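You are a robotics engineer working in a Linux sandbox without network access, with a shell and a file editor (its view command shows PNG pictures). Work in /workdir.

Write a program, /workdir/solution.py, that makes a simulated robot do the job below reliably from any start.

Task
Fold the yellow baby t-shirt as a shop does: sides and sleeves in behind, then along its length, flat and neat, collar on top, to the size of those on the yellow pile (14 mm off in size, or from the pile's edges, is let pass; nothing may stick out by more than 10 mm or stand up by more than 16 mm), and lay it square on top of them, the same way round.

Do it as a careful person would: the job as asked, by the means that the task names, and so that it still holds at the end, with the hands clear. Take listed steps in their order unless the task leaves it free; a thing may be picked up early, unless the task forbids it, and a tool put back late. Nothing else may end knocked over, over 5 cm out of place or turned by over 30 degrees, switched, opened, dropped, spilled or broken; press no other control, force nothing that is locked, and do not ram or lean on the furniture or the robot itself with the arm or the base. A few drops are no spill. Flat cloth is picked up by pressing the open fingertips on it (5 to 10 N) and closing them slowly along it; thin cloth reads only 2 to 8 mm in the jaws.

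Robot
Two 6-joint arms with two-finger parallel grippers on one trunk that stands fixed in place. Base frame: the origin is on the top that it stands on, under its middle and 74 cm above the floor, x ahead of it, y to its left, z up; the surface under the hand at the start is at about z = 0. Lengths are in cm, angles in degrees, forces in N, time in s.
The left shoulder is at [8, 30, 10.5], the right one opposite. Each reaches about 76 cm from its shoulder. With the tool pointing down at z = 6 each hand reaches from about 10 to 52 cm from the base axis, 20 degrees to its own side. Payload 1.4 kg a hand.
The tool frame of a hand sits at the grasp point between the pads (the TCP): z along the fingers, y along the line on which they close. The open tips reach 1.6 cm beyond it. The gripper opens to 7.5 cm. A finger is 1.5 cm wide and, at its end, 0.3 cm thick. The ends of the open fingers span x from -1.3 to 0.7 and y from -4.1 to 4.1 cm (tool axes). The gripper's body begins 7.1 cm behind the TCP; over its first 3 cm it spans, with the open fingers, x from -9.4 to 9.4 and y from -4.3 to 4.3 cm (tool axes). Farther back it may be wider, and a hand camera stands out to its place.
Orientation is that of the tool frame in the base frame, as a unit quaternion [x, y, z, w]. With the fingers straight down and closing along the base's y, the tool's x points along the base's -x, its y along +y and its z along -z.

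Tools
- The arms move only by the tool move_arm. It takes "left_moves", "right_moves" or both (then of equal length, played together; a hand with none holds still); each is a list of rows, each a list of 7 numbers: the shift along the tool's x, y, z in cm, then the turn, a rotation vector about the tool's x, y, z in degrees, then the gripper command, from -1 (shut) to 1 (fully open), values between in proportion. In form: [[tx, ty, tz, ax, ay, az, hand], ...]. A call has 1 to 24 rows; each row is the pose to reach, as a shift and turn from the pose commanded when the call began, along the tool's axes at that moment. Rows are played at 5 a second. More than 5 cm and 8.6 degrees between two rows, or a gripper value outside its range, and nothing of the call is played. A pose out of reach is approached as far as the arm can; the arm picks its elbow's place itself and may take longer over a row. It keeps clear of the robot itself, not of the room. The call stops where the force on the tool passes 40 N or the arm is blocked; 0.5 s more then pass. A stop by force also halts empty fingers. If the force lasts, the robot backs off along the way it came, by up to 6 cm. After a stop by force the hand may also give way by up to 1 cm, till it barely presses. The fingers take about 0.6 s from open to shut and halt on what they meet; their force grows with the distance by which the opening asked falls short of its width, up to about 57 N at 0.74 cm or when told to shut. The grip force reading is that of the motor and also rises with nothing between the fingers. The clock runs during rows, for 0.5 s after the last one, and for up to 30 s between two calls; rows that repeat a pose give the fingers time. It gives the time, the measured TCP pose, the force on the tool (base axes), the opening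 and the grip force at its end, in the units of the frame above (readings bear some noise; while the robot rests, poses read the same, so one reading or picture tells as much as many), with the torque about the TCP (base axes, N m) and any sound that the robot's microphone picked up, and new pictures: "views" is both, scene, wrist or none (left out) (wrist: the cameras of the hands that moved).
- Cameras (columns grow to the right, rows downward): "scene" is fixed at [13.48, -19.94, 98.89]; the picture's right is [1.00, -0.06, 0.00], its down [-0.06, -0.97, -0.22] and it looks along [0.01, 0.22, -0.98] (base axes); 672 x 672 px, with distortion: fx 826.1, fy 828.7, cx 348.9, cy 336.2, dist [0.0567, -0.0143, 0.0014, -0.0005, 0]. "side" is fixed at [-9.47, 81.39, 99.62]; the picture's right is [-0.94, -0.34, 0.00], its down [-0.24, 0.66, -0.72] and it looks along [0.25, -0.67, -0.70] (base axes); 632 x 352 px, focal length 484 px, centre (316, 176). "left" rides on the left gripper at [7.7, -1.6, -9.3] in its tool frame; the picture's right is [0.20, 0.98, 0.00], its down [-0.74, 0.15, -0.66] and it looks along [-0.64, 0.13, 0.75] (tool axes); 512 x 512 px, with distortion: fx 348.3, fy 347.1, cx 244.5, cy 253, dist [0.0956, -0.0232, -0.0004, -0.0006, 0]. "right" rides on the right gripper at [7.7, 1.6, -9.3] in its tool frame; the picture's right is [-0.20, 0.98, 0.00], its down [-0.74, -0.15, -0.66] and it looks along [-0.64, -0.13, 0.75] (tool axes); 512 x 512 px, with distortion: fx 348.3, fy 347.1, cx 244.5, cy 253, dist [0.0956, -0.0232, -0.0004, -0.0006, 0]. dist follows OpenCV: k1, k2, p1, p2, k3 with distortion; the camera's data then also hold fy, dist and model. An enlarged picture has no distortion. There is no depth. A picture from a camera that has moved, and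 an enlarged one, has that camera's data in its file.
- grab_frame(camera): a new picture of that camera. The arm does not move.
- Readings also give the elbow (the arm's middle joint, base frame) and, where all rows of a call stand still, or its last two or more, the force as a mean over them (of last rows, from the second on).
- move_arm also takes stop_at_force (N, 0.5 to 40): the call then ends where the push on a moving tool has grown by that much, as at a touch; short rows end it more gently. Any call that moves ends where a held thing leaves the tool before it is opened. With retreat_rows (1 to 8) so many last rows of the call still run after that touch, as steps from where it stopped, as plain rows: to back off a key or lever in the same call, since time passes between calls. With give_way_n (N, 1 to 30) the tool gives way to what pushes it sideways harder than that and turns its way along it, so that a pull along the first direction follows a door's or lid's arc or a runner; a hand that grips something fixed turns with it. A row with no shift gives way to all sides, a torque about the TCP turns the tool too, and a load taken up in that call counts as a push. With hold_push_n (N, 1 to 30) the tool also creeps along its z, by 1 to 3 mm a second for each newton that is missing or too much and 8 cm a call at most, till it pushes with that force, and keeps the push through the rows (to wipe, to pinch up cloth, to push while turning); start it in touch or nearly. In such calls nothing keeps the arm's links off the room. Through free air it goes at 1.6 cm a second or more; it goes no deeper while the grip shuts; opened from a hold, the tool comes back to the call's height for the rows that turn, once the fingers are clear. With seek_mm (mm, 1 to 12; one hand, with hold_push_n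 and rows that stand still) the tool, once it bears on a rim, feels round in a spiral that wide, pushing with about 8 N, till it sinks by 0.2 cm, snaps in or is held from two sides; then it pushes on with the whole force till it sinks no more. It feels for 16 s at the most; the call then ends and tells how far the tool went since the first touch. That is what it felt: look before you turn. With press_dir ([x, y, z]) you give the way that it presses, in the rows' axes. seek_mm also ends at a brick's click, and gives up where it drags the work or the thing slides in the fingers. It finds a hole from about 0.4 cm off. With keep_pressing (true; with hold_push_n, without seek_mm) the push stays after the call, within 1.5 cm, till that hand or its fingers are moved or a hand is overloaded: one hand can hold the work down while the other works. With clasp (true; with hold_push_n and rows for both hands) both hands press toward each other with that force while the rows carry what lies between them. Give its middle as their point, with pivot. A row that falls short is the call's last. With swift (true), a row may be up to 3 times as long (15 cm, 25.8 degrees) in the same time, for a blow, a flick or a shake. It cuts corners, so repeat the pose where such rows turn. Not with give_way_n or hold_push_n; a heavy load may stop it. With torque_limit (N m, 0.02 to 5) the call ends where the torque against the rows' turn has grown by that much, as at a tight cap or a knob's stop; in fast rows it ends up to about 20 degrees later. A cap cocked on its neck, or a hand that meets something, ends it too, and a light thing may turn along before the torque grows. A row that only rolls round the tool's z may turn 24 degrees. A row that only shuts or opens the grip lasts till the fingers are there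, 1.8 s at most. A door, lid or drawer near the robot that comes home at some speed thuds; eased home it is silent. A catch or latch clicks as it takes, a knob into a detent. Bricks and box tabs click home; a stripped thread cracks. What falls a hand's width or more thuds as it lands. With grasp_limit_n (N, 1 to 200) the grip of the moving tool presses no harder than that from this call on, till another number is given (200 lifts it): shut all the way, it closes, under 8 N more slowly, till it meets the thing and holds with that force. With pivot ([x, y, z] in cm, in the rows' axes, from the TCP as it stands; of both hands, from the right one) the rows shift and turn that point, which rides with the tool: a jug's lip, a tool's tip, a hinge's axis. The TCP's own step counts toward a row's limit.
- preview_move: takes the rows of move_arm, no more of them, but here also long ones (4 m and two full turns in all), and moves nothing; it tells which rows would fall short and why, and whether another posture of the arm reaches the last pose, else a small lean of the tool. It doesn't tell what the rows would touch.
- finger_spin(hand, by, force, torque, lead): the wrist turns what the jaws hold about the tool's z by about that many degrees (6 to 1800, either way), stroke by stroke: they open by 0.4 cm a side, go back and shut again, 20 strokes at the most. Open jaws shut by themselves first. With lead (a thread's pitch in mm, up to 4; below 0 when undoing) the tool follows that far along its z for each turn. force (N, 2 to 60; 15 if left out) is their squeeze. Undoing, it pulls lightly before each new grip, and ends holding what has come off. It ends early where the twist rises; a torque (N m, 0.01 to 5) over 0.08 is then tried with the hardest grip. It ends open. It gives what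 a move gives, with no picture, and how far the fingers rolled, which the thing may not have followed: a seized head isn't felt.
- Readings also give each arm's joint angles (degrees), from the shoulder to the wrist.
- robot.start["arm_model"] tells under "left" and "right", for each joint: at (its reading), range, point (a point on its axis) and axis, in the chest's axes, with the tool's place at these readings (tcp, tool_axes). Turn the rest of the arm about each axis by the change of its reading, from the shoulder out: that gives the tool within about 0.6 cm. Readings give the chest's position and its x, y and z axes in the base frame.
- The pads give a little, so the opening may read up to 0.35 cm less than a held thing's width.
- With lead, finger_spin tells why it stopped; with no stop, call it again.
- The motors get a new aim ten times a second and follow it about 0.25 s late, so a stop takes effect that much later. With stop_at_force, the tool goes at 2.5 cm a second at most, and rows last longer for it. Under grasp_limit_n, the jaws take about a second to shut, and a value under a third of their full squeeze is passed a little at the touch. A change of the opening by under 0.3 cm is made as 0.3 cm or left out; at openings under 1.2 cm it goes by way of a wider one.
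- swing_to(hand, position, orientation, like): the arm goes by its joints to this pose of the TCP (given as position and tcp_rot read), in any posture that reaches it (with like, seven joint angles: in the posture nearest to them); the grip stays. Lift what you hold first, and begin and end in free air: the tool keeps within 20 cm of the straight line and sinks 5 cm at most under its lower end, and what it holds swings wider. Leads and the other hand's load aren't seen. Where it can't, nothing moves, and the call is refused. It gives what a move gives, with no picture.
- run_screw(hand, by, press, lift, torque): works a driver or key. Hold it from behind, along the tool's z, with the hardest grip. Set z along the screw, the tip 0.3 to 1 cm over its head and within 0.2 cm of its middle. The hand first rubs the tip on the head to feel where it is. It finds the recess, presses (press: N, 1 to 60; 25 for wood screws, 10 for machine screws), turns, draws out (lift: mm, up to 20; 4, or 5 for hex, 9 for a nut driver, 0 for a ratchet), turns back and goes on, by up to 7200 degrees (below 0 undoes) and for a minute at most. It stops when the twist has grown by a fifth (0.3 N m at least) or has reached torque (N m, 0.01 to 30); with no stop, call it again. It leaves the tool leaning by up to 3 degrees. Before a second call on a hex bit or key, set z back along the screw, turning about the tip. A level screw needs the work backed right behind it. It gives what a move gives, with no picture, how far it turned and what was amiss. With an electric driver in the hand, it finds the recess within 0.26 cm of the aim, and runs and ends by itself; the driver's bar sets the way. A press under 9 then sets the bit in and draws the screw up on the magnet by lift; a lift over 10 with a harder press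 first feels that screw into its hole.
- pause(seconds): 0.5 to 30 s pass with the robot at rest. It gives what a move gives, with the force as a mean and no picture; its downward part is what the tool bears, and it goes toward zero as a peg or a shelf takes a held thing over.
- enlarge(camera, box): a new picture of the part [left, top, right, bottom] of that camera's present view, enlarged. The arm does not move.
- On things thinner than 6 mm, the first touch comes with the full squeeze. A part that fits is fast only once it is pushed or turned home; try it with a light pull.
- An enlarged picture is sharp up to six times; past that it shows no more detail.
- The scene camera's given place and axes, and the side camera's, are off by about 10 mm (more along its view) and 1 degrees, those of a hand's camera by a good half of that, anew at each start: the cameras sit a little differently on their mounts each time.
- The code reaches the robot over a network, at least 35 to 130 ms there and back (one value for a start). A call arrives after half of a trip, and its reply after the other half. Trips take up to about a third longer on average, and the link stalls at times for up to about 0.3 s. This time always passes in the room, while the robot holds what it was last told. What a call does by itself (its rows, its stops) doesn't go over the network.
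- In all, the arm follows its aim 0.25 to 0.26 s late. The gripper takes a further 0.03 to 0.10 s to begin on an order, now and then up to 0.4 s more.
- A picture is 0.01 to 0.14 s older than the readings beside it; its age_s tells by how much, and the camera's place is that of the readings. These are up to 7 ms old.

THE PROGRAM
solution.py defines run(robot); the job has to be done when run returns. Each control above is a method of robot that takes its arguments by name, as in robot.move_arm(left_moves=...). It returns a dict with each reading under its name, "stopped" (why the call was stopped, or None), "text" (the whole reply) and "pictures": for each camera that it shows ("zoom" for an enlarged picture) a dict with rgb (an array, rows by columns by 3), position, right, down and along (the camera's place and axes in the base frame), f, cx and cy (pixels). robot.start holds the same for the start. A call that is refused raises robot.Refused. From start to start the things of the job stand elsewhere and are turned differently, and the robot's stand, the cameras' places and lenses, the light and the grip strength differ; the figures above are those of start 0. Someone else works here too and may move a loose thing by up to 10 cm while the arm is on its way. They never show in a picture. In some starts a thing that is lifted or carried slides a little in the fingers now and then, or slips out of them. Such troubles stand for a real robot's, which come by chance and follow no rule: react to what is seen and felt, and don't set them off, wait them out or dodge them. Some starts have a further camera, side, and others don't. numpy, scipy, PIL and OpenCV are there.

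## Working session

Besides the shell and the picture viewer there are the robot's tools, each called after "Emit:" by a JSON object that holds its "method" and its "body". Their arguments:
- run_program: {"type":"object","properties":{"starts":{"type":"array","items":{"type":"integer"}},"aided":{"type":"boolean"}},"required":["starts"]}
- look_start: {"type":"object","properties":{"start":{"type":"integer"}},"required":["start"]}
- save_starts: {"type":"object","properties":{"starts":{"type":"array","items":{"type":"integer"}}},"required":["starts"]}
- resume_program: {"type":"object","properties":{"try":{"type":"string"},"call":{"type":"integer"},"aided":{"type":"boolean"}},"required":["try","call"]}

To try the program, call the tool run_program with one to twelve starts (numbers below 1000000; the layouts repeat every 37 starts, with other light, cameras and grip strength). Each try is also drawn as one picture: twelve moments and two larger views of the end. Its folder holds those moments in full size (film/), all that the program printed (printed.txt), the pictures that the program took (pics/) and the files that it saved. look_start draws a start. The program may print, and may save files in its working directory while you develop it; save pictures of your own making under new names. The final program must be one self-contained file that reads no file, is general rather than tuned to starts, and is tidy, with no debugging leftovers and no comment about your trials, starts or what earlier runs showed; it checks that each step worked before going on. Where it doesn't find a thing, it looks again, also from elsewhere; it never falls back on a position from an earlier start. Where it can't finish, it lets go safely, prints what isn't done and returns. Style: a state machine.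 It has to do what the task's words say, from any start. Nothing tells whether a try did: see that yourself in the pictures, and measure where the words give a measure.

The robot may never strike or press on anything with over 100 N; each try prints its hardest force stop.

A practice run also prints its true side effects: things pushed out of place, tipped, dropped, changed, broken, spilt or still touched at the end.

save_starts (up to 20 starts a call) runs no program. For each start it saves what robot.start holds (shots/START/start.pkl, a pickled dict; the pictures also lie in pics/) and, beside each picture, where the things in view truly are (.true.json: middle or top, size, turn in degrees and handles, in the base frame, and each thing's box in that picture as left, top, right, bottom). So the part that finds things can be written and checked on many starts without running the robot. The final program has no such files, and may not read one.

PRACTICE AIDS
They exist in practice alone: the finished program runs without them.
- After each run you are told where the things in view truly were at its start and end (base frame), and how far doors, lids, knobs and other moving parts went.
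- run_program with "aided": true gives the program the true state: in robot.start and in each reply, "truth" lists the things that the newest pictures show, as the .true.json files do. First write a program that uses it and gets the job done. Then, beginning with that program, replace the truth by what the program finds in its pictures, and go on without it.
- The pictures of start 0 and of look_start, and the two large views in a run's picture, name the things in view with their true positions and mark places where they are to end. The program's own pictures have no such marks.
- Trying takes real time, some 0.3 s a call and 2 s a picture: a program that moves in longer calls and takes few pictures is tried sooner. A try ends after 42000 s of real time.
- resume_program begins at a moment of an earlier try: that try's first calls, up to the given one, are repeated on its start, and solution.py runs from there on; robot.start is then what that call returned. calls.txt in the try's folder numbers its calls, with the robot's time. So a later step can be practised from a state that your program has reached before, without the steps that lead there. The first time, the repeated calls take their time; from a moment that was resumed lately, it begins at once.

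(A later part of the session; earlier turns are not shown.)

View /workdir/tmp/a.jpg

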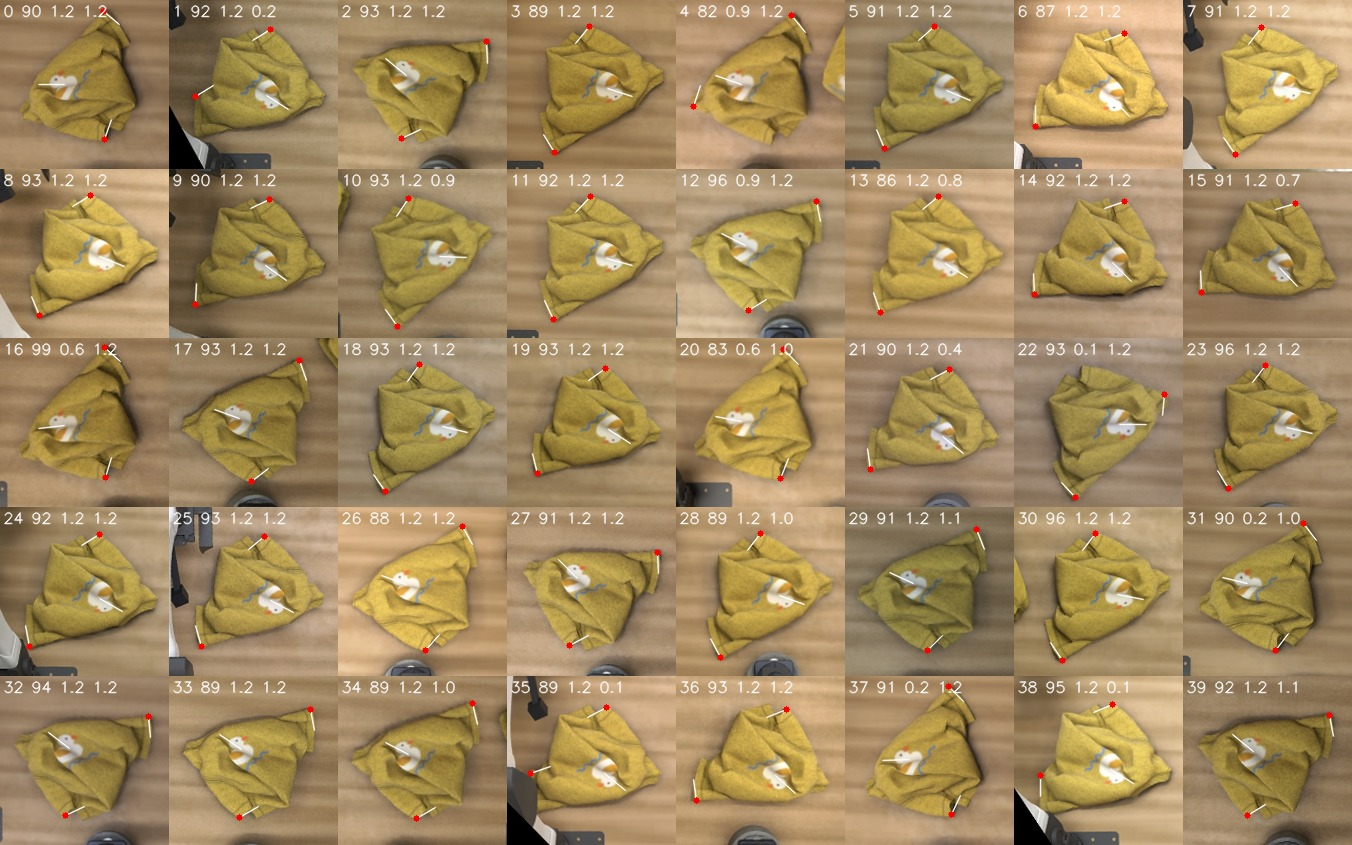

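```bash
cd /workdir && ls . src dev tmp | head -100 && cat src/motion.py
```

```text
.:
dev
pics
runs
shots
solution.py
src
start0
tmp

dev:
__pycache__
draw.py
grid.py
h.py
lib.py
mot.py
p.py
st.py
steps.py
tv.py

src:
__pycache__
motion.py
vision.py

tmp:
a.jpg
col.py
cov.py
fit.py
fit2.py
fit3.py
heap.py
k.py
lab.py
lay.pkl
lay.py
log.txt
m0.jpg
m1.jpg
m2.jpg
m3.jpg
mont.py
out.txt
probe.pkl
queue
reach.py
start13
t.py
tips.py
tpl.py
v.py
z.py
import copy

import cv2
import numpy as np
from scipy import ndimage, optimize
from scipy.spatial.transform import Rotation

HANDS = ("left", "right")
SIDE = {"left": 1, "right": -1}
OTHER = {"left": "right", "right": "left"}


class Trouble(Exception):
    """A step did not go as it should."""


# ---------------------------------------------------------------- geometry

def heading(degrees):
    angle = np.radians(degrees)
    return np.stack([np.cos(angle), np.sin(angle)], -1)


def bearing(vector):
    vector = np.asarray(vector)
    return np.degrees(np.arctan2(vector[..., 1], vector[..., 0]))


def wrap(degrees, period=360):
    return (degrees + period / 2) % period - period / 2


def unit(vector):
    return np.asarray(vector) / max(np.linalg.norm(vector), 1e-9)


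def at(point, height):
    return np.array([point[0], point[1], height], float)


def distance(a, b):
    return float(np.linalg.norm(np.subtract(a, b)))


# ---------------------------------------------------------------- arms

DOWN = Rotation.from_quat([0, 1, 0, 0])
TIP = np.array([0, 0, 1.6])
# Balls (x, y, z, radius) round the left hand, from its fingertips, in tool axes.
HAND_BALLS = np.array([[-.5, 3, -4.6, 2.5], [-.5, -3, -4.6, 2.5], [-7, 3.5, -9, 2.5], [-7, -3.5, -9, 2.5],
                       [-2.5, 0, -10, 4], [8.7, -1.8, -12.4, 1.6], [-4.6, 0, -17, 4.2]])
RADII = np.r_[HAND_BALLS[:, 3], 4, 5.2, 3.8, 3.8, 7]
# Capsules (end, end, radius) round the left half of the robot's fixed parts.
BODY = (((.8, 0, 0), (-.3, 0, 5.7), 5.4), ((-.3, 0, 5.7), (-9, 0, 39), 3.2),
        ((6, 30, 0), (6, 30, 11.8), 6.5), ((5.5, 23.6, 3.5), (5.5, 36.4, 3.5), 5.4))
FARTHEST_X = 55.5


def tool_rotation(turns):
    """Tool orientations from rows of (yaw, lean of the fingers along x, along y)."""
    yaw, along_x, along_y = np.radians(np.atleast_2d(turns)).T
    zero = 0 * yaw
    return (Rotation.from_rotvec(np.c_[along_y, -along_x, zero])
            * Rotation.from_rotvec(np.c_[zero, zero, yaw]) * DOWN)


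def tool_turns(rotation):
    """The inverse of tool_rotation."""
    fingers = rotation.apply([0, 0, 1])
    lean = np.degrees(np.arccos(np.clip(-fingers[2], -1, 1))) * unit(fingers[:2])
    upright = (tool_rotation([0, *lean])[0] * DOWN.inv()).inv() * rotation
    return np.r_[bearing(-upright.apply([1, 0, 0])), lean]


def body_gap(balls):
    centres = balls[:, :9].copy()
    centres[..., 1] = np.abs(centres[..., 1])
    gap = np.inf
    for start, end, radius in BODY:
        axis = np.subtract(end, start)
        share = np.clip((centres - start) @ axis / (axis @ axis), 0, 1)
        apart = np.linalg.norm(centres - start - share[..., None] * axis, axis=-1)
        gap = np.minimum(gap, (apart - radius - RADII[:9]).min(-1))
    return gap


def arm_gap(balls, others):
    squares = (balls ** 2).sum(-1)[..., None] + (others ** 2).sum(-1) - 2 * balls @ others.T
    return (np.sqrt(np.maximum(squares, 0)) - RADII[:, None] - RADII).min((-1, -2))


class Arm:
    """Closed-form kinematics of one arm."""

    def __init__(self, model, chest):
        joints = [0, 1, 3, 4, 5, 6]
        point, axis = np.array(model["point"]) + chest, np.array(model["axis"])
        axes = np.array(model["tool_axes"]).T
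        tip = np.array(model["tcp"]) + chest + axes @ TIP
        wrist = point[6] + axis[6] * ((point[5] - point[6]) @ axis[6])
        self.range = np.array(model["range"])[joints]
        self.base = point[0][:2]
        self.wrist = axes.T @ (wrist - tip) * [1, 0, 1]
        chain = np.array([[distance(p[:2], self.base), p[2]] for p in (point[1], point[3], point[4], wrist)])
        self.shoulder, self.links = chain[0], np.linalg.norm(np.diff(chain, axis=0), axis=1)
        self.sign = np.round([axis[0][2], 1, 1, 1, axis[5][0], axis[6][2]])
        self.zero = np.zeros(6)
        self.zero = np.array(model["at"])[joints] - self.solve(tip, axes[None])[0][0]

    def radial(self, point):
        return bearing(np.asarray(point)[..., :2] - self.base)

    def solve(self, tip, axes):
        """Joint angles, their least margin to a limit, and the balls round the arm."""
        upper, fore, last = self.links
        wrist = tip + axes @ self.wrist
        reach = np.linalg.norm(wrist[:, :2] - self.base, axis=1)
        out = (wrist[:, :2] - self.base) / reach[:, None]
        fingers = axes[:, :, 2]
        sideways = fingers[:, 1] * out[:, 0] - fingers[:, 0] * out[:, 1]
        pitch = np.arctan2(fingers[:, 2], (fingers[:, :2] * out).sum(1))
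        pitch -= 2 * np.pi * (pitch > np.pi / 2)
        knuckle = np.c_[reach - last * np.cos(pitch), wrist[:, 2] - last * np.sin(pitch)]
        span = knuckle - self.shoulder
        cosine = ((span ** 2).sum(1) - upper ** 2 - fore ** 2) / (2 * upper * fore)
        bend = np.arccos(np.clip(cosine, -1, 1))
        rise = np.arctan2(span[:, 1], span[:, 0]) + np.arctan2(fore * np.sin(bend), upper + fore * np.cos(bend))
        normal = np.c_[-np.sin(pitch)[:, None] * out, np.cos(pitch)]
        roll = np.arctan2(-(axes[:, :, 1] * normal).sum(1), -(axes[:, :, 0] * normal).sum(1))
        angles = np.degrees(np.c_[np.arctan2(out[:, 1], out[:, 0]), -rise, bend, rise - bend - pitch,
                                  np.arcsin(np.clip(sideways, -1, 1)), roll]) * self.sign + self.zero
        margin = np.minimum(angles - self.range[:, 0], self.range[:, 1] - angles).min(1)
        margin = np.minimum.reduce([margin, 300 * (.995 - np.abs(cosine)), 4 * (reach - 5)])
        elbow = self.shoulder + upper * np.c_[np.cos(rise), np.sin(rise)]
        elbow, knuckle = (np.c_[self.base + p[:, :1] * out, p[:, 1]] for p in (elbow, knuckle))
        hand = tip + (axes @ (HAND_BALLS[:, :3] * [1, np.sign(self.base[1]), 1]).T).transpose(0, 2, 1)
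        links = [wrist + 6 * normal, knuckle, .7 * knuckle + .3 * elbow, .4 * knuckle + .6 * elbow, elbow]
        return angles, margin, np.concatenate([hand, np.stack(links, 1)], 1)


# ---------------------------------------------------------------- planning and moving

# Weights on straying from the wished yaw, lean along the jaws' line, and lean across it.
FREE, HOLD, TOUCH = (0, .1, .1), (1, .4, .4), (4, 40, 2)
YAW_STEPS, LEAN_STEPS = np.arange(-180, 180, 15.), np.arange(-40, 41, 8.)
STRAYS = np.stack(np.meshgrid(YAW_STEPS, LEAN_STEPS, LEAN_STEPS, indexing="ij"), -1)


class Stop:
    """A place on a hand's path: fingertips, the line the jaws close on, and the fingers' lean."""

    def __init__(self, tip, jaws=None, firm=FREE, lean=(0, 0), speed=22):
        self.tip, self.lean = np.array(tip, float), np.array(lean, float)
        self.jaws, self.firm, self.speed = jaws, firm, speed


class Plan:
    """Nodes (tip, yaw, lean) for each hand; marks are the nodes of the stops."""

    def __init__(self, nodes, speeds, marks, cost, clash):
        self.nodes, self.speeds, self.marks, self.cost, self.clash = nodes, speeds, marks, cost, clash
        self.done = 0

    @property
    def feasible(self):
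        return self.clash < 1.5


class Motion:
    """Plans hand orientations that keep the arms clear, and plays the paths."""

    def __init__(self, robot):
        self.robot, self.reading = robot, robot.start
        chest = np.array(robot.start["chest position"])
        self.arm = {h: Arm(robot.start["arm_model"][h], chest) for h in HANDS}
        self.aim = {h: self.measured(h) for h in HANDS}
        self.grip = {h: self.opening(h) for h in HANDS}
        self.pile = None

    def tip(self, hand):
        rotation = Rotation.from_quat(self.reading[hand + "_tcp_rot"])
        return np.array(self.reading[hand + "_position"]) + rotation.apply(TIP)

    def opening(self, hand):
        return self.reading[hand + "_opening"]

    def measured(self, hand):
        return np.r_[self.tip(hand), tool_turns(Rotation.from_quat(self.reading[hand + "_tcp_rot"]))]

    def balls(self, hand, node):
        return self.arm[hand].solve(node[:3], tool_rotation(node[3:]).as_matrix())[2][0]

    def plan(self, paths):
        """paths gives equally many stops for each hand that moves."""
        steps, marks = [], []
        for i in range(len(next(iter(paths.values())))):
            count = 1
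            for hand, path in paths.items():
                way = distance(path[i].tip, path[i - 1].tip if i else self.aim[hand][:3])
                free = FREE in (path[i].firm, path[max(i - 1, 0)].firm)
                count = max(count, int(np.ceil(way / 5)), 4 * (free and (i == 0 or way > 8)))
            steps.append(count)
            marks.append(sum(steps))
        wishes = {h: self.wishes(h, path, marks) for h, path in paths.items()}
        options = {h: [self.options(h, *node) for node in zip(*wishes[h])] for h in paths}
        balls = {h: [self.balls(h, self.aim[h])] * marks[-1] if h not in paths else None for h in HANDS}
        best = None
        for first in paths:
            nodes, costs, trial = {}, {}, dict(balls)
            for hand in (first, OTHER[first], first) if len(paths) == 2 else (first,):
                nodes[hand], trial[hand], costs[hand] = self.search(
                    hand, wishes[hand][0], options[hand], trial[OTHER[hand]])
            cost, clash = sum(c[0] for c in costs.values()), max(c[1] for c in costs.values())
            if best is None or cost < best.cost:
                speeds = np.repeat([stop.speed for stop in paths[first]], steps)
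                best = Plan(nodes, speeds, marks, cost, clash)
            if clash <= 0:
                break
        return best

    def wishes(self, hand, path, marks):
        """The wished node, and its weights, at each step of the path."""
        arm, start, steps = self.arm[hand], self.aim[hand], np.arange(1, marks[-1] + 1)
        stops = np.array([np.r_[start[:3], start[4:]]] + [
            np.r_[s.tip, s.lean + np.clip(2 * (s.tip[2] - 13), 0, 50) * heading(arm.radial(s.tip))] for s in path])
        nodes = np.array([np.interp(steps, [0] + marks, column) for column in stops.T]).T
        places, yaws = [0], [start[3]]
        for stop, mark in zip(path, marks):
            if stop.jaws is not None or mark == marks[-1]:
                yaw = arm.radial(stop.tip) if stop.jaws is None else stop.jaws + 90
                places.append(mark)
                yaws.append(yaws[-1] + wrap(yaw - yaws[-1], 180))
        firm = np.array([FREE] + [stop.firm for stop in path])
        ahead = np.searchsorted(marks, steps) + 1
        weights = np.where(np.isin(steps, marks)[:, None], firm[ahead], np.minimum(firm[ahead], firm[ahead - 1]))
        return np.insert(nodes, 3, np.interp(steps, places, yaws), axis=1), weights

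    def options(self, hand, node, weights):
        """Cost, clearance and balls of every orientation near the wished one."""
        strays = STRAYS.reshape(-1, 3)
        _, margin, balls = self.arm[hand].solve(node[:3], tool_rotation(node[3:] + strays).as_matrix())
        usable = np.flatnonzero(margin >= min(-3, np.sort(margin)[-30]))
        strays, balls = strays[usable], balls[usable]
        under = balls[:, 2:, 2] - RADII[2:]
        if self.pile is not None:
            beside = np.linalg.norm(balls[:, 2:, :2] - self.pile[:2], axis=-1) - RADII[2:] - 11
            under = np.minimum(under, np.maximum(beside, under - self.pile[2]))
        gap = np.minimum.reduce([body_gap(balls), under.min(1) + .5, (margin[usable] - 1) / 2,
                                 FARTHEST_X - (balls[..., 0] + RADII).max(1) + 1.5])
        along = (strays[:, 1:] * heading(node[3] + strays[:, 0] + 90)).sum(1)
        across = (strays[:, 1:] ** 2).sum(1) - along ** 2
        cost = (weights[0] * (wrap(strays[:, 0], 180) / 20) ** 2 + (weights[1] * along ** 2 + weights[2] * across) / 400
                + .1 * (wrap(node[3] + strays[:, 0] - self.arm[hand].radial(node)) / 90) ** 2)
        return usable, cost, gap, balls

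    def search(self, hand, wishes, options, others):
        """The cheapest smooth chain of orientations, by dynamic programming."""
        yaw_change = np.abs(wrap(YAW_STEPS[:, None] - YAW_STEPS))
        lean_cost = ((LEAN_STEPS[:, None] - LEAN_STEPS) / 16) ** 2
        changes = ((yaw_change / 45) ** 2 + 1e4 * (yaw_change > 60), lean_cost, lean_cost)
        total = np.full(STRAYS.shape[:3], 1e6)
        total[tuple(np.array(total.shape) // 2)] = 0
        tables, gaps = [], []
        for k, (usable, cost, gap, balls) in enumerate(options):
            if others is not None:
                gap = np.minimum(gap, arm_gap(balls, others[k]) - .5)
            for axis, change in enumerate(changes):
                total = np.moveaxis((np.moveaxis(total, axis, -1)[..., None] + change).min(-2), -1, axis)
            own = np.full(total.size, 1e5)
            own[usable] = cost + 4 * np.maximum(0, 1.5 - gap) ** 2
            total = total + own.reshape(total.shape)
            tables.append(total)
            gaps.append(gap)
        nodes, balls, clash, onward = [], [], -np.inf, 0
        for k in reversed(range(len(options))):
            best = np.argmin(tables[k] + onward)
            i, j, m = np.unravel_index(best, total.shape)
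            onward = changes[0][i][:, None, None] + changes[1][j][:, None] + changes[2][m]
            option = min(np.searchsorted(options[k][0], best), len(gaps[k]) - 1)
            nodes.insert(0, wishes[k] + np.r_[0, 0, 0, STRAYS[i, j, m]])
            balls.insert(0, options[k][3][option])
            clash = max(clash, -gaps[k][option] if options[k][0][option] == best else 99)
        nodes = np.array([self.aim[hand]] + nodes)
        nodes[:, 3] = np.degrees(np.unwrap(np.radians(nodes[:, 3])))
        return nodes, balls, (total.min(), clash)

    def play(self, plan, upto=-1, **options):
        """Go on along a plan up to one of its stops."""
        if not plan.feasible:
            raise Trouble("no clear path for the arms")
        first, last = plan.done, plan.marks[upto]
        nodes = {h: np.vstack([self.aim[h], n[first + 1:last + 1]]) for h, n in plan.nodes.items()}
        rows = np.full(last - first, 1e-3)
        for n in nodes.values():
            change = np.diff(n, axis=0)
            rows = np.maximum.reduce([rows, np.linalg.norm(change[:, :3], axis=1) * 5 / plan.speeds[first:last],
                                      np.linalg.norm(change[:, 3:], axis=1) / 7.5])
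        clock = np.r_[0, np.cumsum(rows)]
        ends = clock[[0] + [m - first for m in plan.marks if first < m <= last]]
        times = np.concatenate([np.linspace(a, b, int(np.ceil(b - a)) + 1)[1:] for a, b in zip(ends, ends[1:])])
        plan.done = last
        self.send({h: np.array([np.interp(times, clock, c) for c in n.T]).T for h, n in nodes.items()}, **options)

    def go(self, paths, **options):
        self.play(self.plan(paths), **options)

    def shift(self, shifts, rows=1, **options):
        """A short straight move with the orientation kept."""
        self.send({h: self.aim[h] + np.linspace(0, np.r_[by, 0, 0, 0], rows + 1)[1:] for h, by in shifts.items()},
                  **options)

    def send(self, nodes, opening=None, over=1, views="none", **options):
        """Play nodes as rows; the jaws go to the opening over the first rows."""
        count = len(next(iter(nodes.values())))
        for start in range(0, count, 24):
            moves, grips = {}, {}
            for hand, n in nodes.items():
                n, back = n[start:start + 24], tool_rotation(self.aim[hand][3:])[0].inv()
                rotation = tool_rotation(n[:, 3:])
                shift = back.apply(n[:, :3] - rotation.apply(TIP) - self.aim[hand][:3]) + TIP
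                grips[hand] = np.interp(np.arange(len(n)) + 1, [0, over],
                                        [self.grip[hand], self.grip[hand] if opening is None else opening])
                moves[hand + "_moves"] = np.c_[shift, (back * rotation).as_rotvec(degrees=True),
                                               np.clip(grips[hand] / 3.75 - 1, -1, 1)].tolist()
            try:
                self.reading = self.robot.move_arm(**moves, **options, views=views if start + 24 >= count else "none")
            except self.robot.Refused as refusal:
                raise Trouble(f"move refused: {refusal}")
            halted = self.reading["stopped"] or ("out of reach" in self.reading["text"] and "a pose is out of reach")
            for hand, n in nodes.items():
                self.aim[hand] = self.measured(hand) if halted else n[start:start + 24][-1].copy()
                self.grip[hand] = grips[hand][-1]
            if halted:
                raise Trouble(halted)
```

```bash
cd /workdir && cat src/vision.py
```

```text
from motion import *

# ---------------------------------------------------------------- pictures

UNSEEN, TABLE, CLOTH, OTHER_THING, GREY = range(5)
FINGER_POINT = np.array([.6, .15, 1.6])
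CLOTH_HEIGHT = .4


def colour_labels(rgb):
    """Sort pixels by their hue, with the wood of the table as the colour reference."""
    smooth = cv2.GaussianBlur(rgb.astype(np.float32), (0, 0), 1)
    red, green, blue = np.log(smooth + 4).transpose(2, 0, 1)
    cold, warm = green - red, green - blue
    dim = smooth.max(2) < .42 * np.percentile(smooth.max(2), 75)
    off_wood = cold + .45 * warm + .075
    wood = ~dim & (cold < -.1) & (warm > .1) & (warm < .55) & (np.abs(off_wood) < .13)
    wood_warm = .3
    if wood.mean() > .05:
        off_wood, wood_warm = off_wood - np.median(off_wood[wood]), np.median(warm[wood])
    labels = np.full(cold.shape, OTHER_THING, np.uint8)
    labels[(warm > .05) & (off_wood > -.08) & ((off_wood < .065) | (cold < -.14))] = TABLE
    labels[(np.hypot(cold, warm) < .13) | dim] = GREY
    labels[(warm > .37 + wood_warm / 2) & (off_wood > .1) & (cold < -.06) & (smooth.max(2) > 30)] = CLOTH
    return labels


class View:
    """A picture with its camera."""

    def __init__(self, picture):
        self.rgb, self.position = picture["rgb"], np.array(picture["position"], float)
        self.axes = np.array([picture["right"], picture["down"], picture["along"]], float)
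        self.lens = np.array([[picture["f"], 0, picture["cx"]], [0, picture.get("fy", picture["f"]), picture["cy"]],
                              [0, 0, 1]], float)
        self.dist = np.array(picture.get("dist", np.zeros(5)), float)
        self.labels = colour_labels(self.rgb)

    def moved(self, change, pivot=None):
        """The view with its camera shifted (cm) and turned (degrees) about a point."""
        other, turn = copy.copy(self), Rotation.from_rotvec(change[3:], degrees=True)
        pivot = self.position if pivot is None else pivot
        other.position, other.axes = pivot + turn.apply(self.position - pivot) + change[:3], turn.apply(self.axes)
        return other

    def pixels(self, points):
        local = (points - self.position) @ self.axes.T
        flat = local[..., :2] / np.maximum(local[..., 2:], 1e-3)
        square = np.minimum((flat ** 2).sum(-1, keepdims=True), 2)
        flat = flat * (1 + self.dist[0] * square + self.dist[1] * square ** 2)
        return flat * np.diag(self.lens)[:2] + self.lens[:2, 2]

    def rays(self, pixels):
        flat = cv2.undistortPoints(np.array(pixels, float).reshape(-1, 1, 2), self.lens, self.dist)[:, 0]
        return np.c_[flat, np.ones(len(flat))]

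    def ground(self, rays, height):
        """Where rays meet a level plane."""
        rays = rays @ self.axes
        return self.position[:2] + rays[:, :2] * (height - self.position[2]) / np.minimum(rays[:, 2:], -.05)


def fingertip_pixel(view, expected):
    """The point of the dark finger that reaches up into a wrist picture near the expected pixel."""
    left, top = np.maximum(np.round(expected).astype(int) - [45, 45], 0)
    patch = cv2.GaussianBlur(view.rgb[top:top + 130, left:left + 90].max(2), (0, 0), 1)
    dark = patch < (np.percentile(patch[:40], 30) + np.percentile(patch[90:], 15)) / 2
    parts = ndimage.label(dark)[0]
    rows, columns = np.nonzero(parts == np.argmax(np.bincount(parts[-1], minlength=2)[1:]) + 1)
    if len(rows) < 400 or rows.min() < 3:
        return None
    return np.array([left + columns[rows <= rows.min() + 2].mean(), top + rows.min()])


def mount_error(view, position, rotation, opening):
    """How far a wrist camera sits from its given place, in its own axes, told by the fingertips."""
    tips = position + rotation.apply((FINGER_POINT + [0, opening / 2, 0]) * [[1, 1, 1], [1, -1, 1]])
    seen = [fingertip_pixel(view, pixel) for pixel in view.pixels(tips)]
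    if any(pixel is None for pixel in seen):
        return None
    fit = optimize.least_squares(lambda shift: np.r_[
        (view.pixels(tips - shift @ view.axes) - seen).ravel() / 2, shift / .6], np.zeros(3))
    return fit.x if fit.cost < 15 else None


# ---------------------------------------------------------------- the table from above

CELL = .2
GRID = np.stack(np.meshgrid(np.arange(-8, 64, CELL), np.arange(-68, 68, CELL), indexing="ij"), -1)


def cells(points):
    return np.moveaxis((np.asarray(points)[..., :2] - GRID[0, 0]) / CELL, -1, 0)


def look_up(grid, points, order=0):
    return ndimage.map_coordinates(grid, cells(points), order=order, mode="nearest")


def disc(radius):
    return cv2.getStructuringElement(cv2.MORPH_ELLIPSE, (2 * round(radius / CELL) + 1,) * 2)


def grown(mask, radius):
    return cv2.dilate(mask.astype(np.uint8), disc(radius)) > 0


def shrunk(mask, radius):
    return ~grown(~mask, radius)


class Map:
    """Labels and colours on a level plane; each view fills in what is still hidden."""

    def __init__(self, views, height=CLOTH_HEIGHT):
        self.height, self.labels = height, np.full(GRID.shape[:2], UNSEEN, np.uint8)
        self.rgb = np.zeros((*GRID.shape[:2], 3), np.uint8)
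        for view in views:
            self.add(view)

    def add(self, view):
        points = np.dstack([GRID, np.full(GRID.shape[:2], self.height)])
        pixels = view.pixels(points).astype(np.float32)
        labels = cv2.remap(view.labels, pixels, None, cv2.INTER_NEAREST)
        labels[np.linalg.norm(GRID - view.position[:2], axis=-1) > 2.2 * (view.position[2] - self.height)] = UNSEEN
        hidden = grown(shrunk(np.isin(self.labels, (UNSEEN, GREY)), 2.5), 3)
        fill = (self.labels == UNSEEN) | (hidden & ~np.isin(labels, (UNSEEN, GREY)))
        self.labels[fill] = labels[fill]
        self.rgb[fill] = cv2.remap(view.rgb, pixels, None, cv2.INTER_LINEAR)[fill]

    def shapes(self):
        """The pieces of yellow cloth, largest first; a print on them counts as cloth."""
        cloth = grown(shrunk(self.labels == CLOTH, .2), .2)
        plain = grown(shrunk((self.labels == TABLE) & ~grown(cloth, .2), .4), .6)
        parts, count = ndimage.label(~plain & ~cloth & (self.labels != UNSEEN))
        small = np.bincount(parts.ravel()) * CELL ** 2 < 70
        prints = small[parts] & shrunk(grown(cloth, 4), 4)
        parts, count = ndimage.label(ndimage.binary_fill_holes(cloth | grown(shrunk(prints, .2), .4) & ~plain))
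        areas = np.bincount(parts.ravel()) * CELL ** 2
        return [Shape(parts == i, self) for i in np.argsort(-areas[1:]) + 1 if areas[i] > 60]


class Shape:
    """One piece of cloth on a map."""

    def __init__(self, mask, table):
        self.mask, self.map = mask, table
        self.area, self.centre = mask.sum() * CELL ** 2, GRID[mask].mean(0)
        self.gap = cv2.GaussianBlur(CELL * np.where(mask, .5 - ndimage.distance_transform_edt(mask),
                                                    ndimage.distance_transform_edt(~mask) - .5), (0, 0), 1)
        contour = max(cv2.findContours(mask.astype(np.uint8), cv2.RETR_EXTERNAL, cv2.CHAIN_APPROX_NONE)[0], key=len)
        ring = ndimage.gaussian_filter1d(GRID[contour[:, 0, 1], contour[:, 0, 0]], 1.5, axis=0, mode="wrap")
        along = np.r_[0, np.cumsum(np.linalg.norm(np.diff(ring, axis=0), axis=1))]
        ring = np.array([np.interp(np.arange(0, along[-1], .25), along, column) for column in ring.T]).T
        tangent = bearing(np.roll(ring, -2, 0) - np.roll(ring, 2, 0))
        self.outward = heading(tangent - 90)
        self.outline = ring + CELL / 2 * self.outward
        self.hidden = grown(shrunk(np.isin(table.labels, (UNSEEN, GREY)) & ~mask, .6), 1.2)
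        self.seen = ~look_up(self.hidden, self.outline)

    def gaps(self, points):
        """Distance outside the outline; below zero inside."""
        return look_up(self.gap, points, 1)

    def farthest(self, direction):
        return self.outline[np.argmax(self.outline @ direction)]

    def print_frame(self):
        """Where the print shows, and which way is up by it: the duck sits above blue waves."""
        red, green, blue = np.log(self.map.rgb + 4.).transpose(2, 0, 1)
        spots = shrunk(self.mask, .4) & (green > np.median(green[self.mask]) - .5)
        pale = spots & (green - blue < .45 * np.median((green - blue)[self.mask]))
        white = shrunk(pale & (green > np.median(green[self.mask]) + .08), .2)
        waves = pale & (green < np.median(green[self.mask]) + .05) & (red - green < .04) & ~grown(white, .6)
        if white.sum() * CELL ** 2 < .5:
            return None
        centre = GRID[white].mean(0)
        below = GRID[waves].mean(0) if waves.sum() * CELL ** 2 > .3 else self.centre
        return Frame(centre, bearing(centre - below))

    def straight_run(self, start, step, longest=10):
        """How far the outline goes on straight from one of its points."""
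        points = np.take(self.outline, start + step * np.arange(2, 4 * longest + 1), axis=0, mode="wrap")
        for count in range(4, len(points)):
            if np.abs((points[:count] - points[0]) @ heading(bearing(points[count] - points[0]) + 90)).max() > .5:
                break
        return (count + 2) / 4

    def cuffs(self):
        """Corners with a stitch line along a short end and a long straight side: (score, corner, end, side)."""
        ring, shade = self.outline, np.log(self.map.rgb[..., :2].sum(2) + 10.)
        bend = wrap(bearing(np.roll(ring, -6, 0) - ring) - bearing(ring - np.roll(ring, 6, 0)))
        found = []
        for i in np.flatnonzero((bend == ndimage.maximum_filter1d(bend, 11, mode="wrap")) & (bend > 40) & self.seen):
            for step in (1, -1):
                end, side = (unit(ring[(i + far) % len(ring)] - ring[(i + near) % len(ring)])
                             for near, far in ((2 * step, 9 * step), (-2 * step, -14 * step)))
                inward = heading(bearing(end) + 90 * step)
                depths, runs = np.meshgrid(np.arange(.5, 2.6, .1), np.arange(.4, 2.2, .2))
                valley = 0
                for skew in (-.25, 0, .25):
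                    spots = (ring[(i + 2 * step) % len(ring)] + runs[..., None] * end
                             + (depths + skew * (runs - 1.3))[..., None] * inward)
                    profile = look_up(shade, spots, 1)
                    dips = np.minimum(profile[:, :-8], profile[:, 8:]) - profile[:, 4:-4]
                    valley = max(valley, np.percentile(dips, 25, axis=0).max())
                score = ((.2 + min(valley / .06, 1)) * (min(self.straight_run(i, -step), 8) / 8) ** 2
                         * (1 if self.straight_run(i, step) < 9 else .3) * (1 if abs(end @ side) < .6 else .3))
                found.append((score, ring[i], end, side))
        return found

    def both_cuffs(self, frame):
        """The likeliest cuff far out on each side of a frame, its left one first."""
        found, pair = self.cuffs(), []
        for sign in (1, -1):
            widest = (sign * frame.local(self.outline)[:, 0]).max()
            pair.append(max(found, key=lambda c: (c[0] + .1) * np.exp((sign * frame.local(c[1])[0] - widest) / 4)))
        return pair


# ---------------------------------------------------------------- fitting outlines

class Frame:
    """Coordinates on the table: across to the left, and along toward the collar."""

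    def __init__(self, origin, angle):
        self.origin, self.angle = np.array(origin, float), float(angle)
        self.up, self.left = heading(angle), heading(angle + 90)

    def point(self, across, along):
        return self.origin + np.multiply.outer(across, self.left) + np.multiply.outer(along, self.up)

    def local(self, points):
        return (np.asarray(points) - self.origin) @ np.array([self.left, self.up]).T

    def side(self, hand):
        """The sign of across on this hand's side."""
        return SIDE[hand] * np.sign(self.left[1])


class Pattern:
    """A symmetric outline, from named edges of its left half that run from the hem to the collar."""

    def __init__(self, *edges):
        points, normals, names = [], [], []
        for name, start, end in edges:
            count = max(2, round(distance(start, end) / .8))
            points += list(np.linspace(start, end, 2 * count + 1)[1::2])
            normals += [heading(bearing(np.subtract(end, start)) - 90)] * count
            names += [name] * count
        self.points, self.normals = (np.vstack([half, np.multiply(half, [-1, 1])]) for half in (points, normals))
        self.names = np.array(names * 2)

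    def misses(self, shape, frame):
        """How far each point of the pattern lies outside the cloth."""
        return shape.gaps(frame.point(*self.points.T))

    def fit(self, shape, angles=np.arange(0, 360, 10), trusted=None):
        """The frame in which the pattern, or its trusted edges, best matches the cloth."""
        use = np.isin(self.names, trusted or self.names)
        points, normals = self.points[use], self.normals[use]
        shifts = np.stack(np.meshgrid(*[np.arange(-12, 12.1, 1.2)] * 2), -1).reshape(-1, 1, 2)
        trials = []
        for angle in angles:
            frame = Frame(shape.centre, angle)
            frame = Frame(frame.point(*-self.points.mean(0)), angle)
            outer, inner = (frame.point(*(points + depth * normals)[::2].T) + shifts for depth in (1, -1))
            miss = np.abs(look_up(shape.gap, outer) - 1) + np.abs(look_up(shape.gap, inner) + 1)
            cost = np.where(look_up(shape.hidden, outer), 2, np.minimum(miss, 4)).mean(1)
            trials.append((cost.min(), *(frame.origin + shifts[np.argmin(cost), 0]), angle))

        def misses(pose):
            spots = Frame(pose[:2], pose[2]).point(*points.T)
            return np.r_[np.where(look_up(shape.hidden, spots), .6, shape.gaps(spots)), (pose - guess) / 30]

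        fits = []
        for _, *guess in sorted(trials)[:3]:
            pose = np.array(guess)
            for scale in (1, .4):
                fit = optimize.least_squares(misses, pose, loss="cauchy", f_scale=scale, x_scale=[1, 1, 4])
                pose = fit.x
            fits.append((fit.cost, *pose))
        _, x, y, angle = min(fits)
        return Frame((x, y), angle)

    def share(self, shape, frame, names=None, side=0, within=1.3):
        """The share of the visible points of some edges that lie on the outline."""
        use = np.isin(self.names, names or self.names) & (side * self.points[:, 0] >= 0)
        use &= ~look_up(shape.hidden, frame.point(*self.points.T))
        return np.mean(np.abs(self.misses(shape, frame)[use]) < within) if use.any() else 0


def register(view, tip, shape, reach, search):
    """Lay a wrist view over a shape: the corrected view, its shift at the fingertips, and how well it fits."""
    height = shape.map.height
    cloth = ndimage.binary_fill_holes(cv2.morphologyEx((view.labels == CLOTH).astype(np.uint8), cv2.MORPH_OPEN,
                                                       np.ones((5, 5), np.uint8)))
    bare = cv2.erode(((view.labels != GREY) & ~cloth).astype(np.uint8), np.ones((7, 7), np.uint8)) > 0
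    edge = cloth & ~ndimage.binary_erosion(cloth, border_value=1) & ndimage.binary_dilation(bare, iterations=7)
    lattice = np.zeros_like(cloth)
    lattice[4::9, 4::9] = True

    def rays_of(mask, every=1):
        pixels = np.argwhere(mask)[::every, ::-1]
        rays = view.rays(pixels) if len(pixels) else np.zeros((0, 3))
        return rays[np.linalg.norm(view.ground(rays, height) - tip[:2], axis=1) < reach]

    edges, inside, outside = rays_of(edge, 3), rays_of(cloth & lattice), rays_of(bare & lattice)
    if len(edges) < 20:
        return view, np.zeros(2), 0
    shifts = np.stack(np.meshgrid(*[np.arange(-search, search + .1, .5)] * 2), -1).reshape(-1, 1, 2)
    cost = .01 * (shifts[:, 0] ** 2).sum(1) / search
    for rays, low, high, sign in ((edges, -1.5, 1.5, 1), (inside, 0, 1.5, 1), (outside, -1.5, 0, 1)):
        if len(rays):
            spots = view.ground(rays, height) + shifts
            miss = np.abs(np.clip(look_up(shape.gap, spots), low, high))
            cost = cost + np.where(look_up(shape.hidden, spots), .4 * (low < 0 < high), miss).mean(1)
    change = np.r_[shifts[np.argmin(cost), 0], 0, 0, 0, 0]
    guess, spread = change.copy(), np.array([1, 1, .4, 3, 3, 3])
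    edges = edges[~look_up(shape.hidden, view.moved(change, tip).ground(edges, height))]
    if len(edges) < 20:
        return view, np.zeros(2), 0
    weights = np.sqrt(40 / len(edges))

    def misses(change):
        return shape.gaps(view.moved(change, tip).ground(edges, height))

    for scale in (.8, .3):
        change = optimize.least_squares(lambda c: np.r_[
            weights * np.sign(misses(c)) * np.sqrt(np.log1p((misses(c) / scale) ** 2)), (c - guess) / spread],
            change, x_scale=spread).x
    return view.moved(change, tip), change[:2], np.mean(np.abs(misses(change)) < .4)
```

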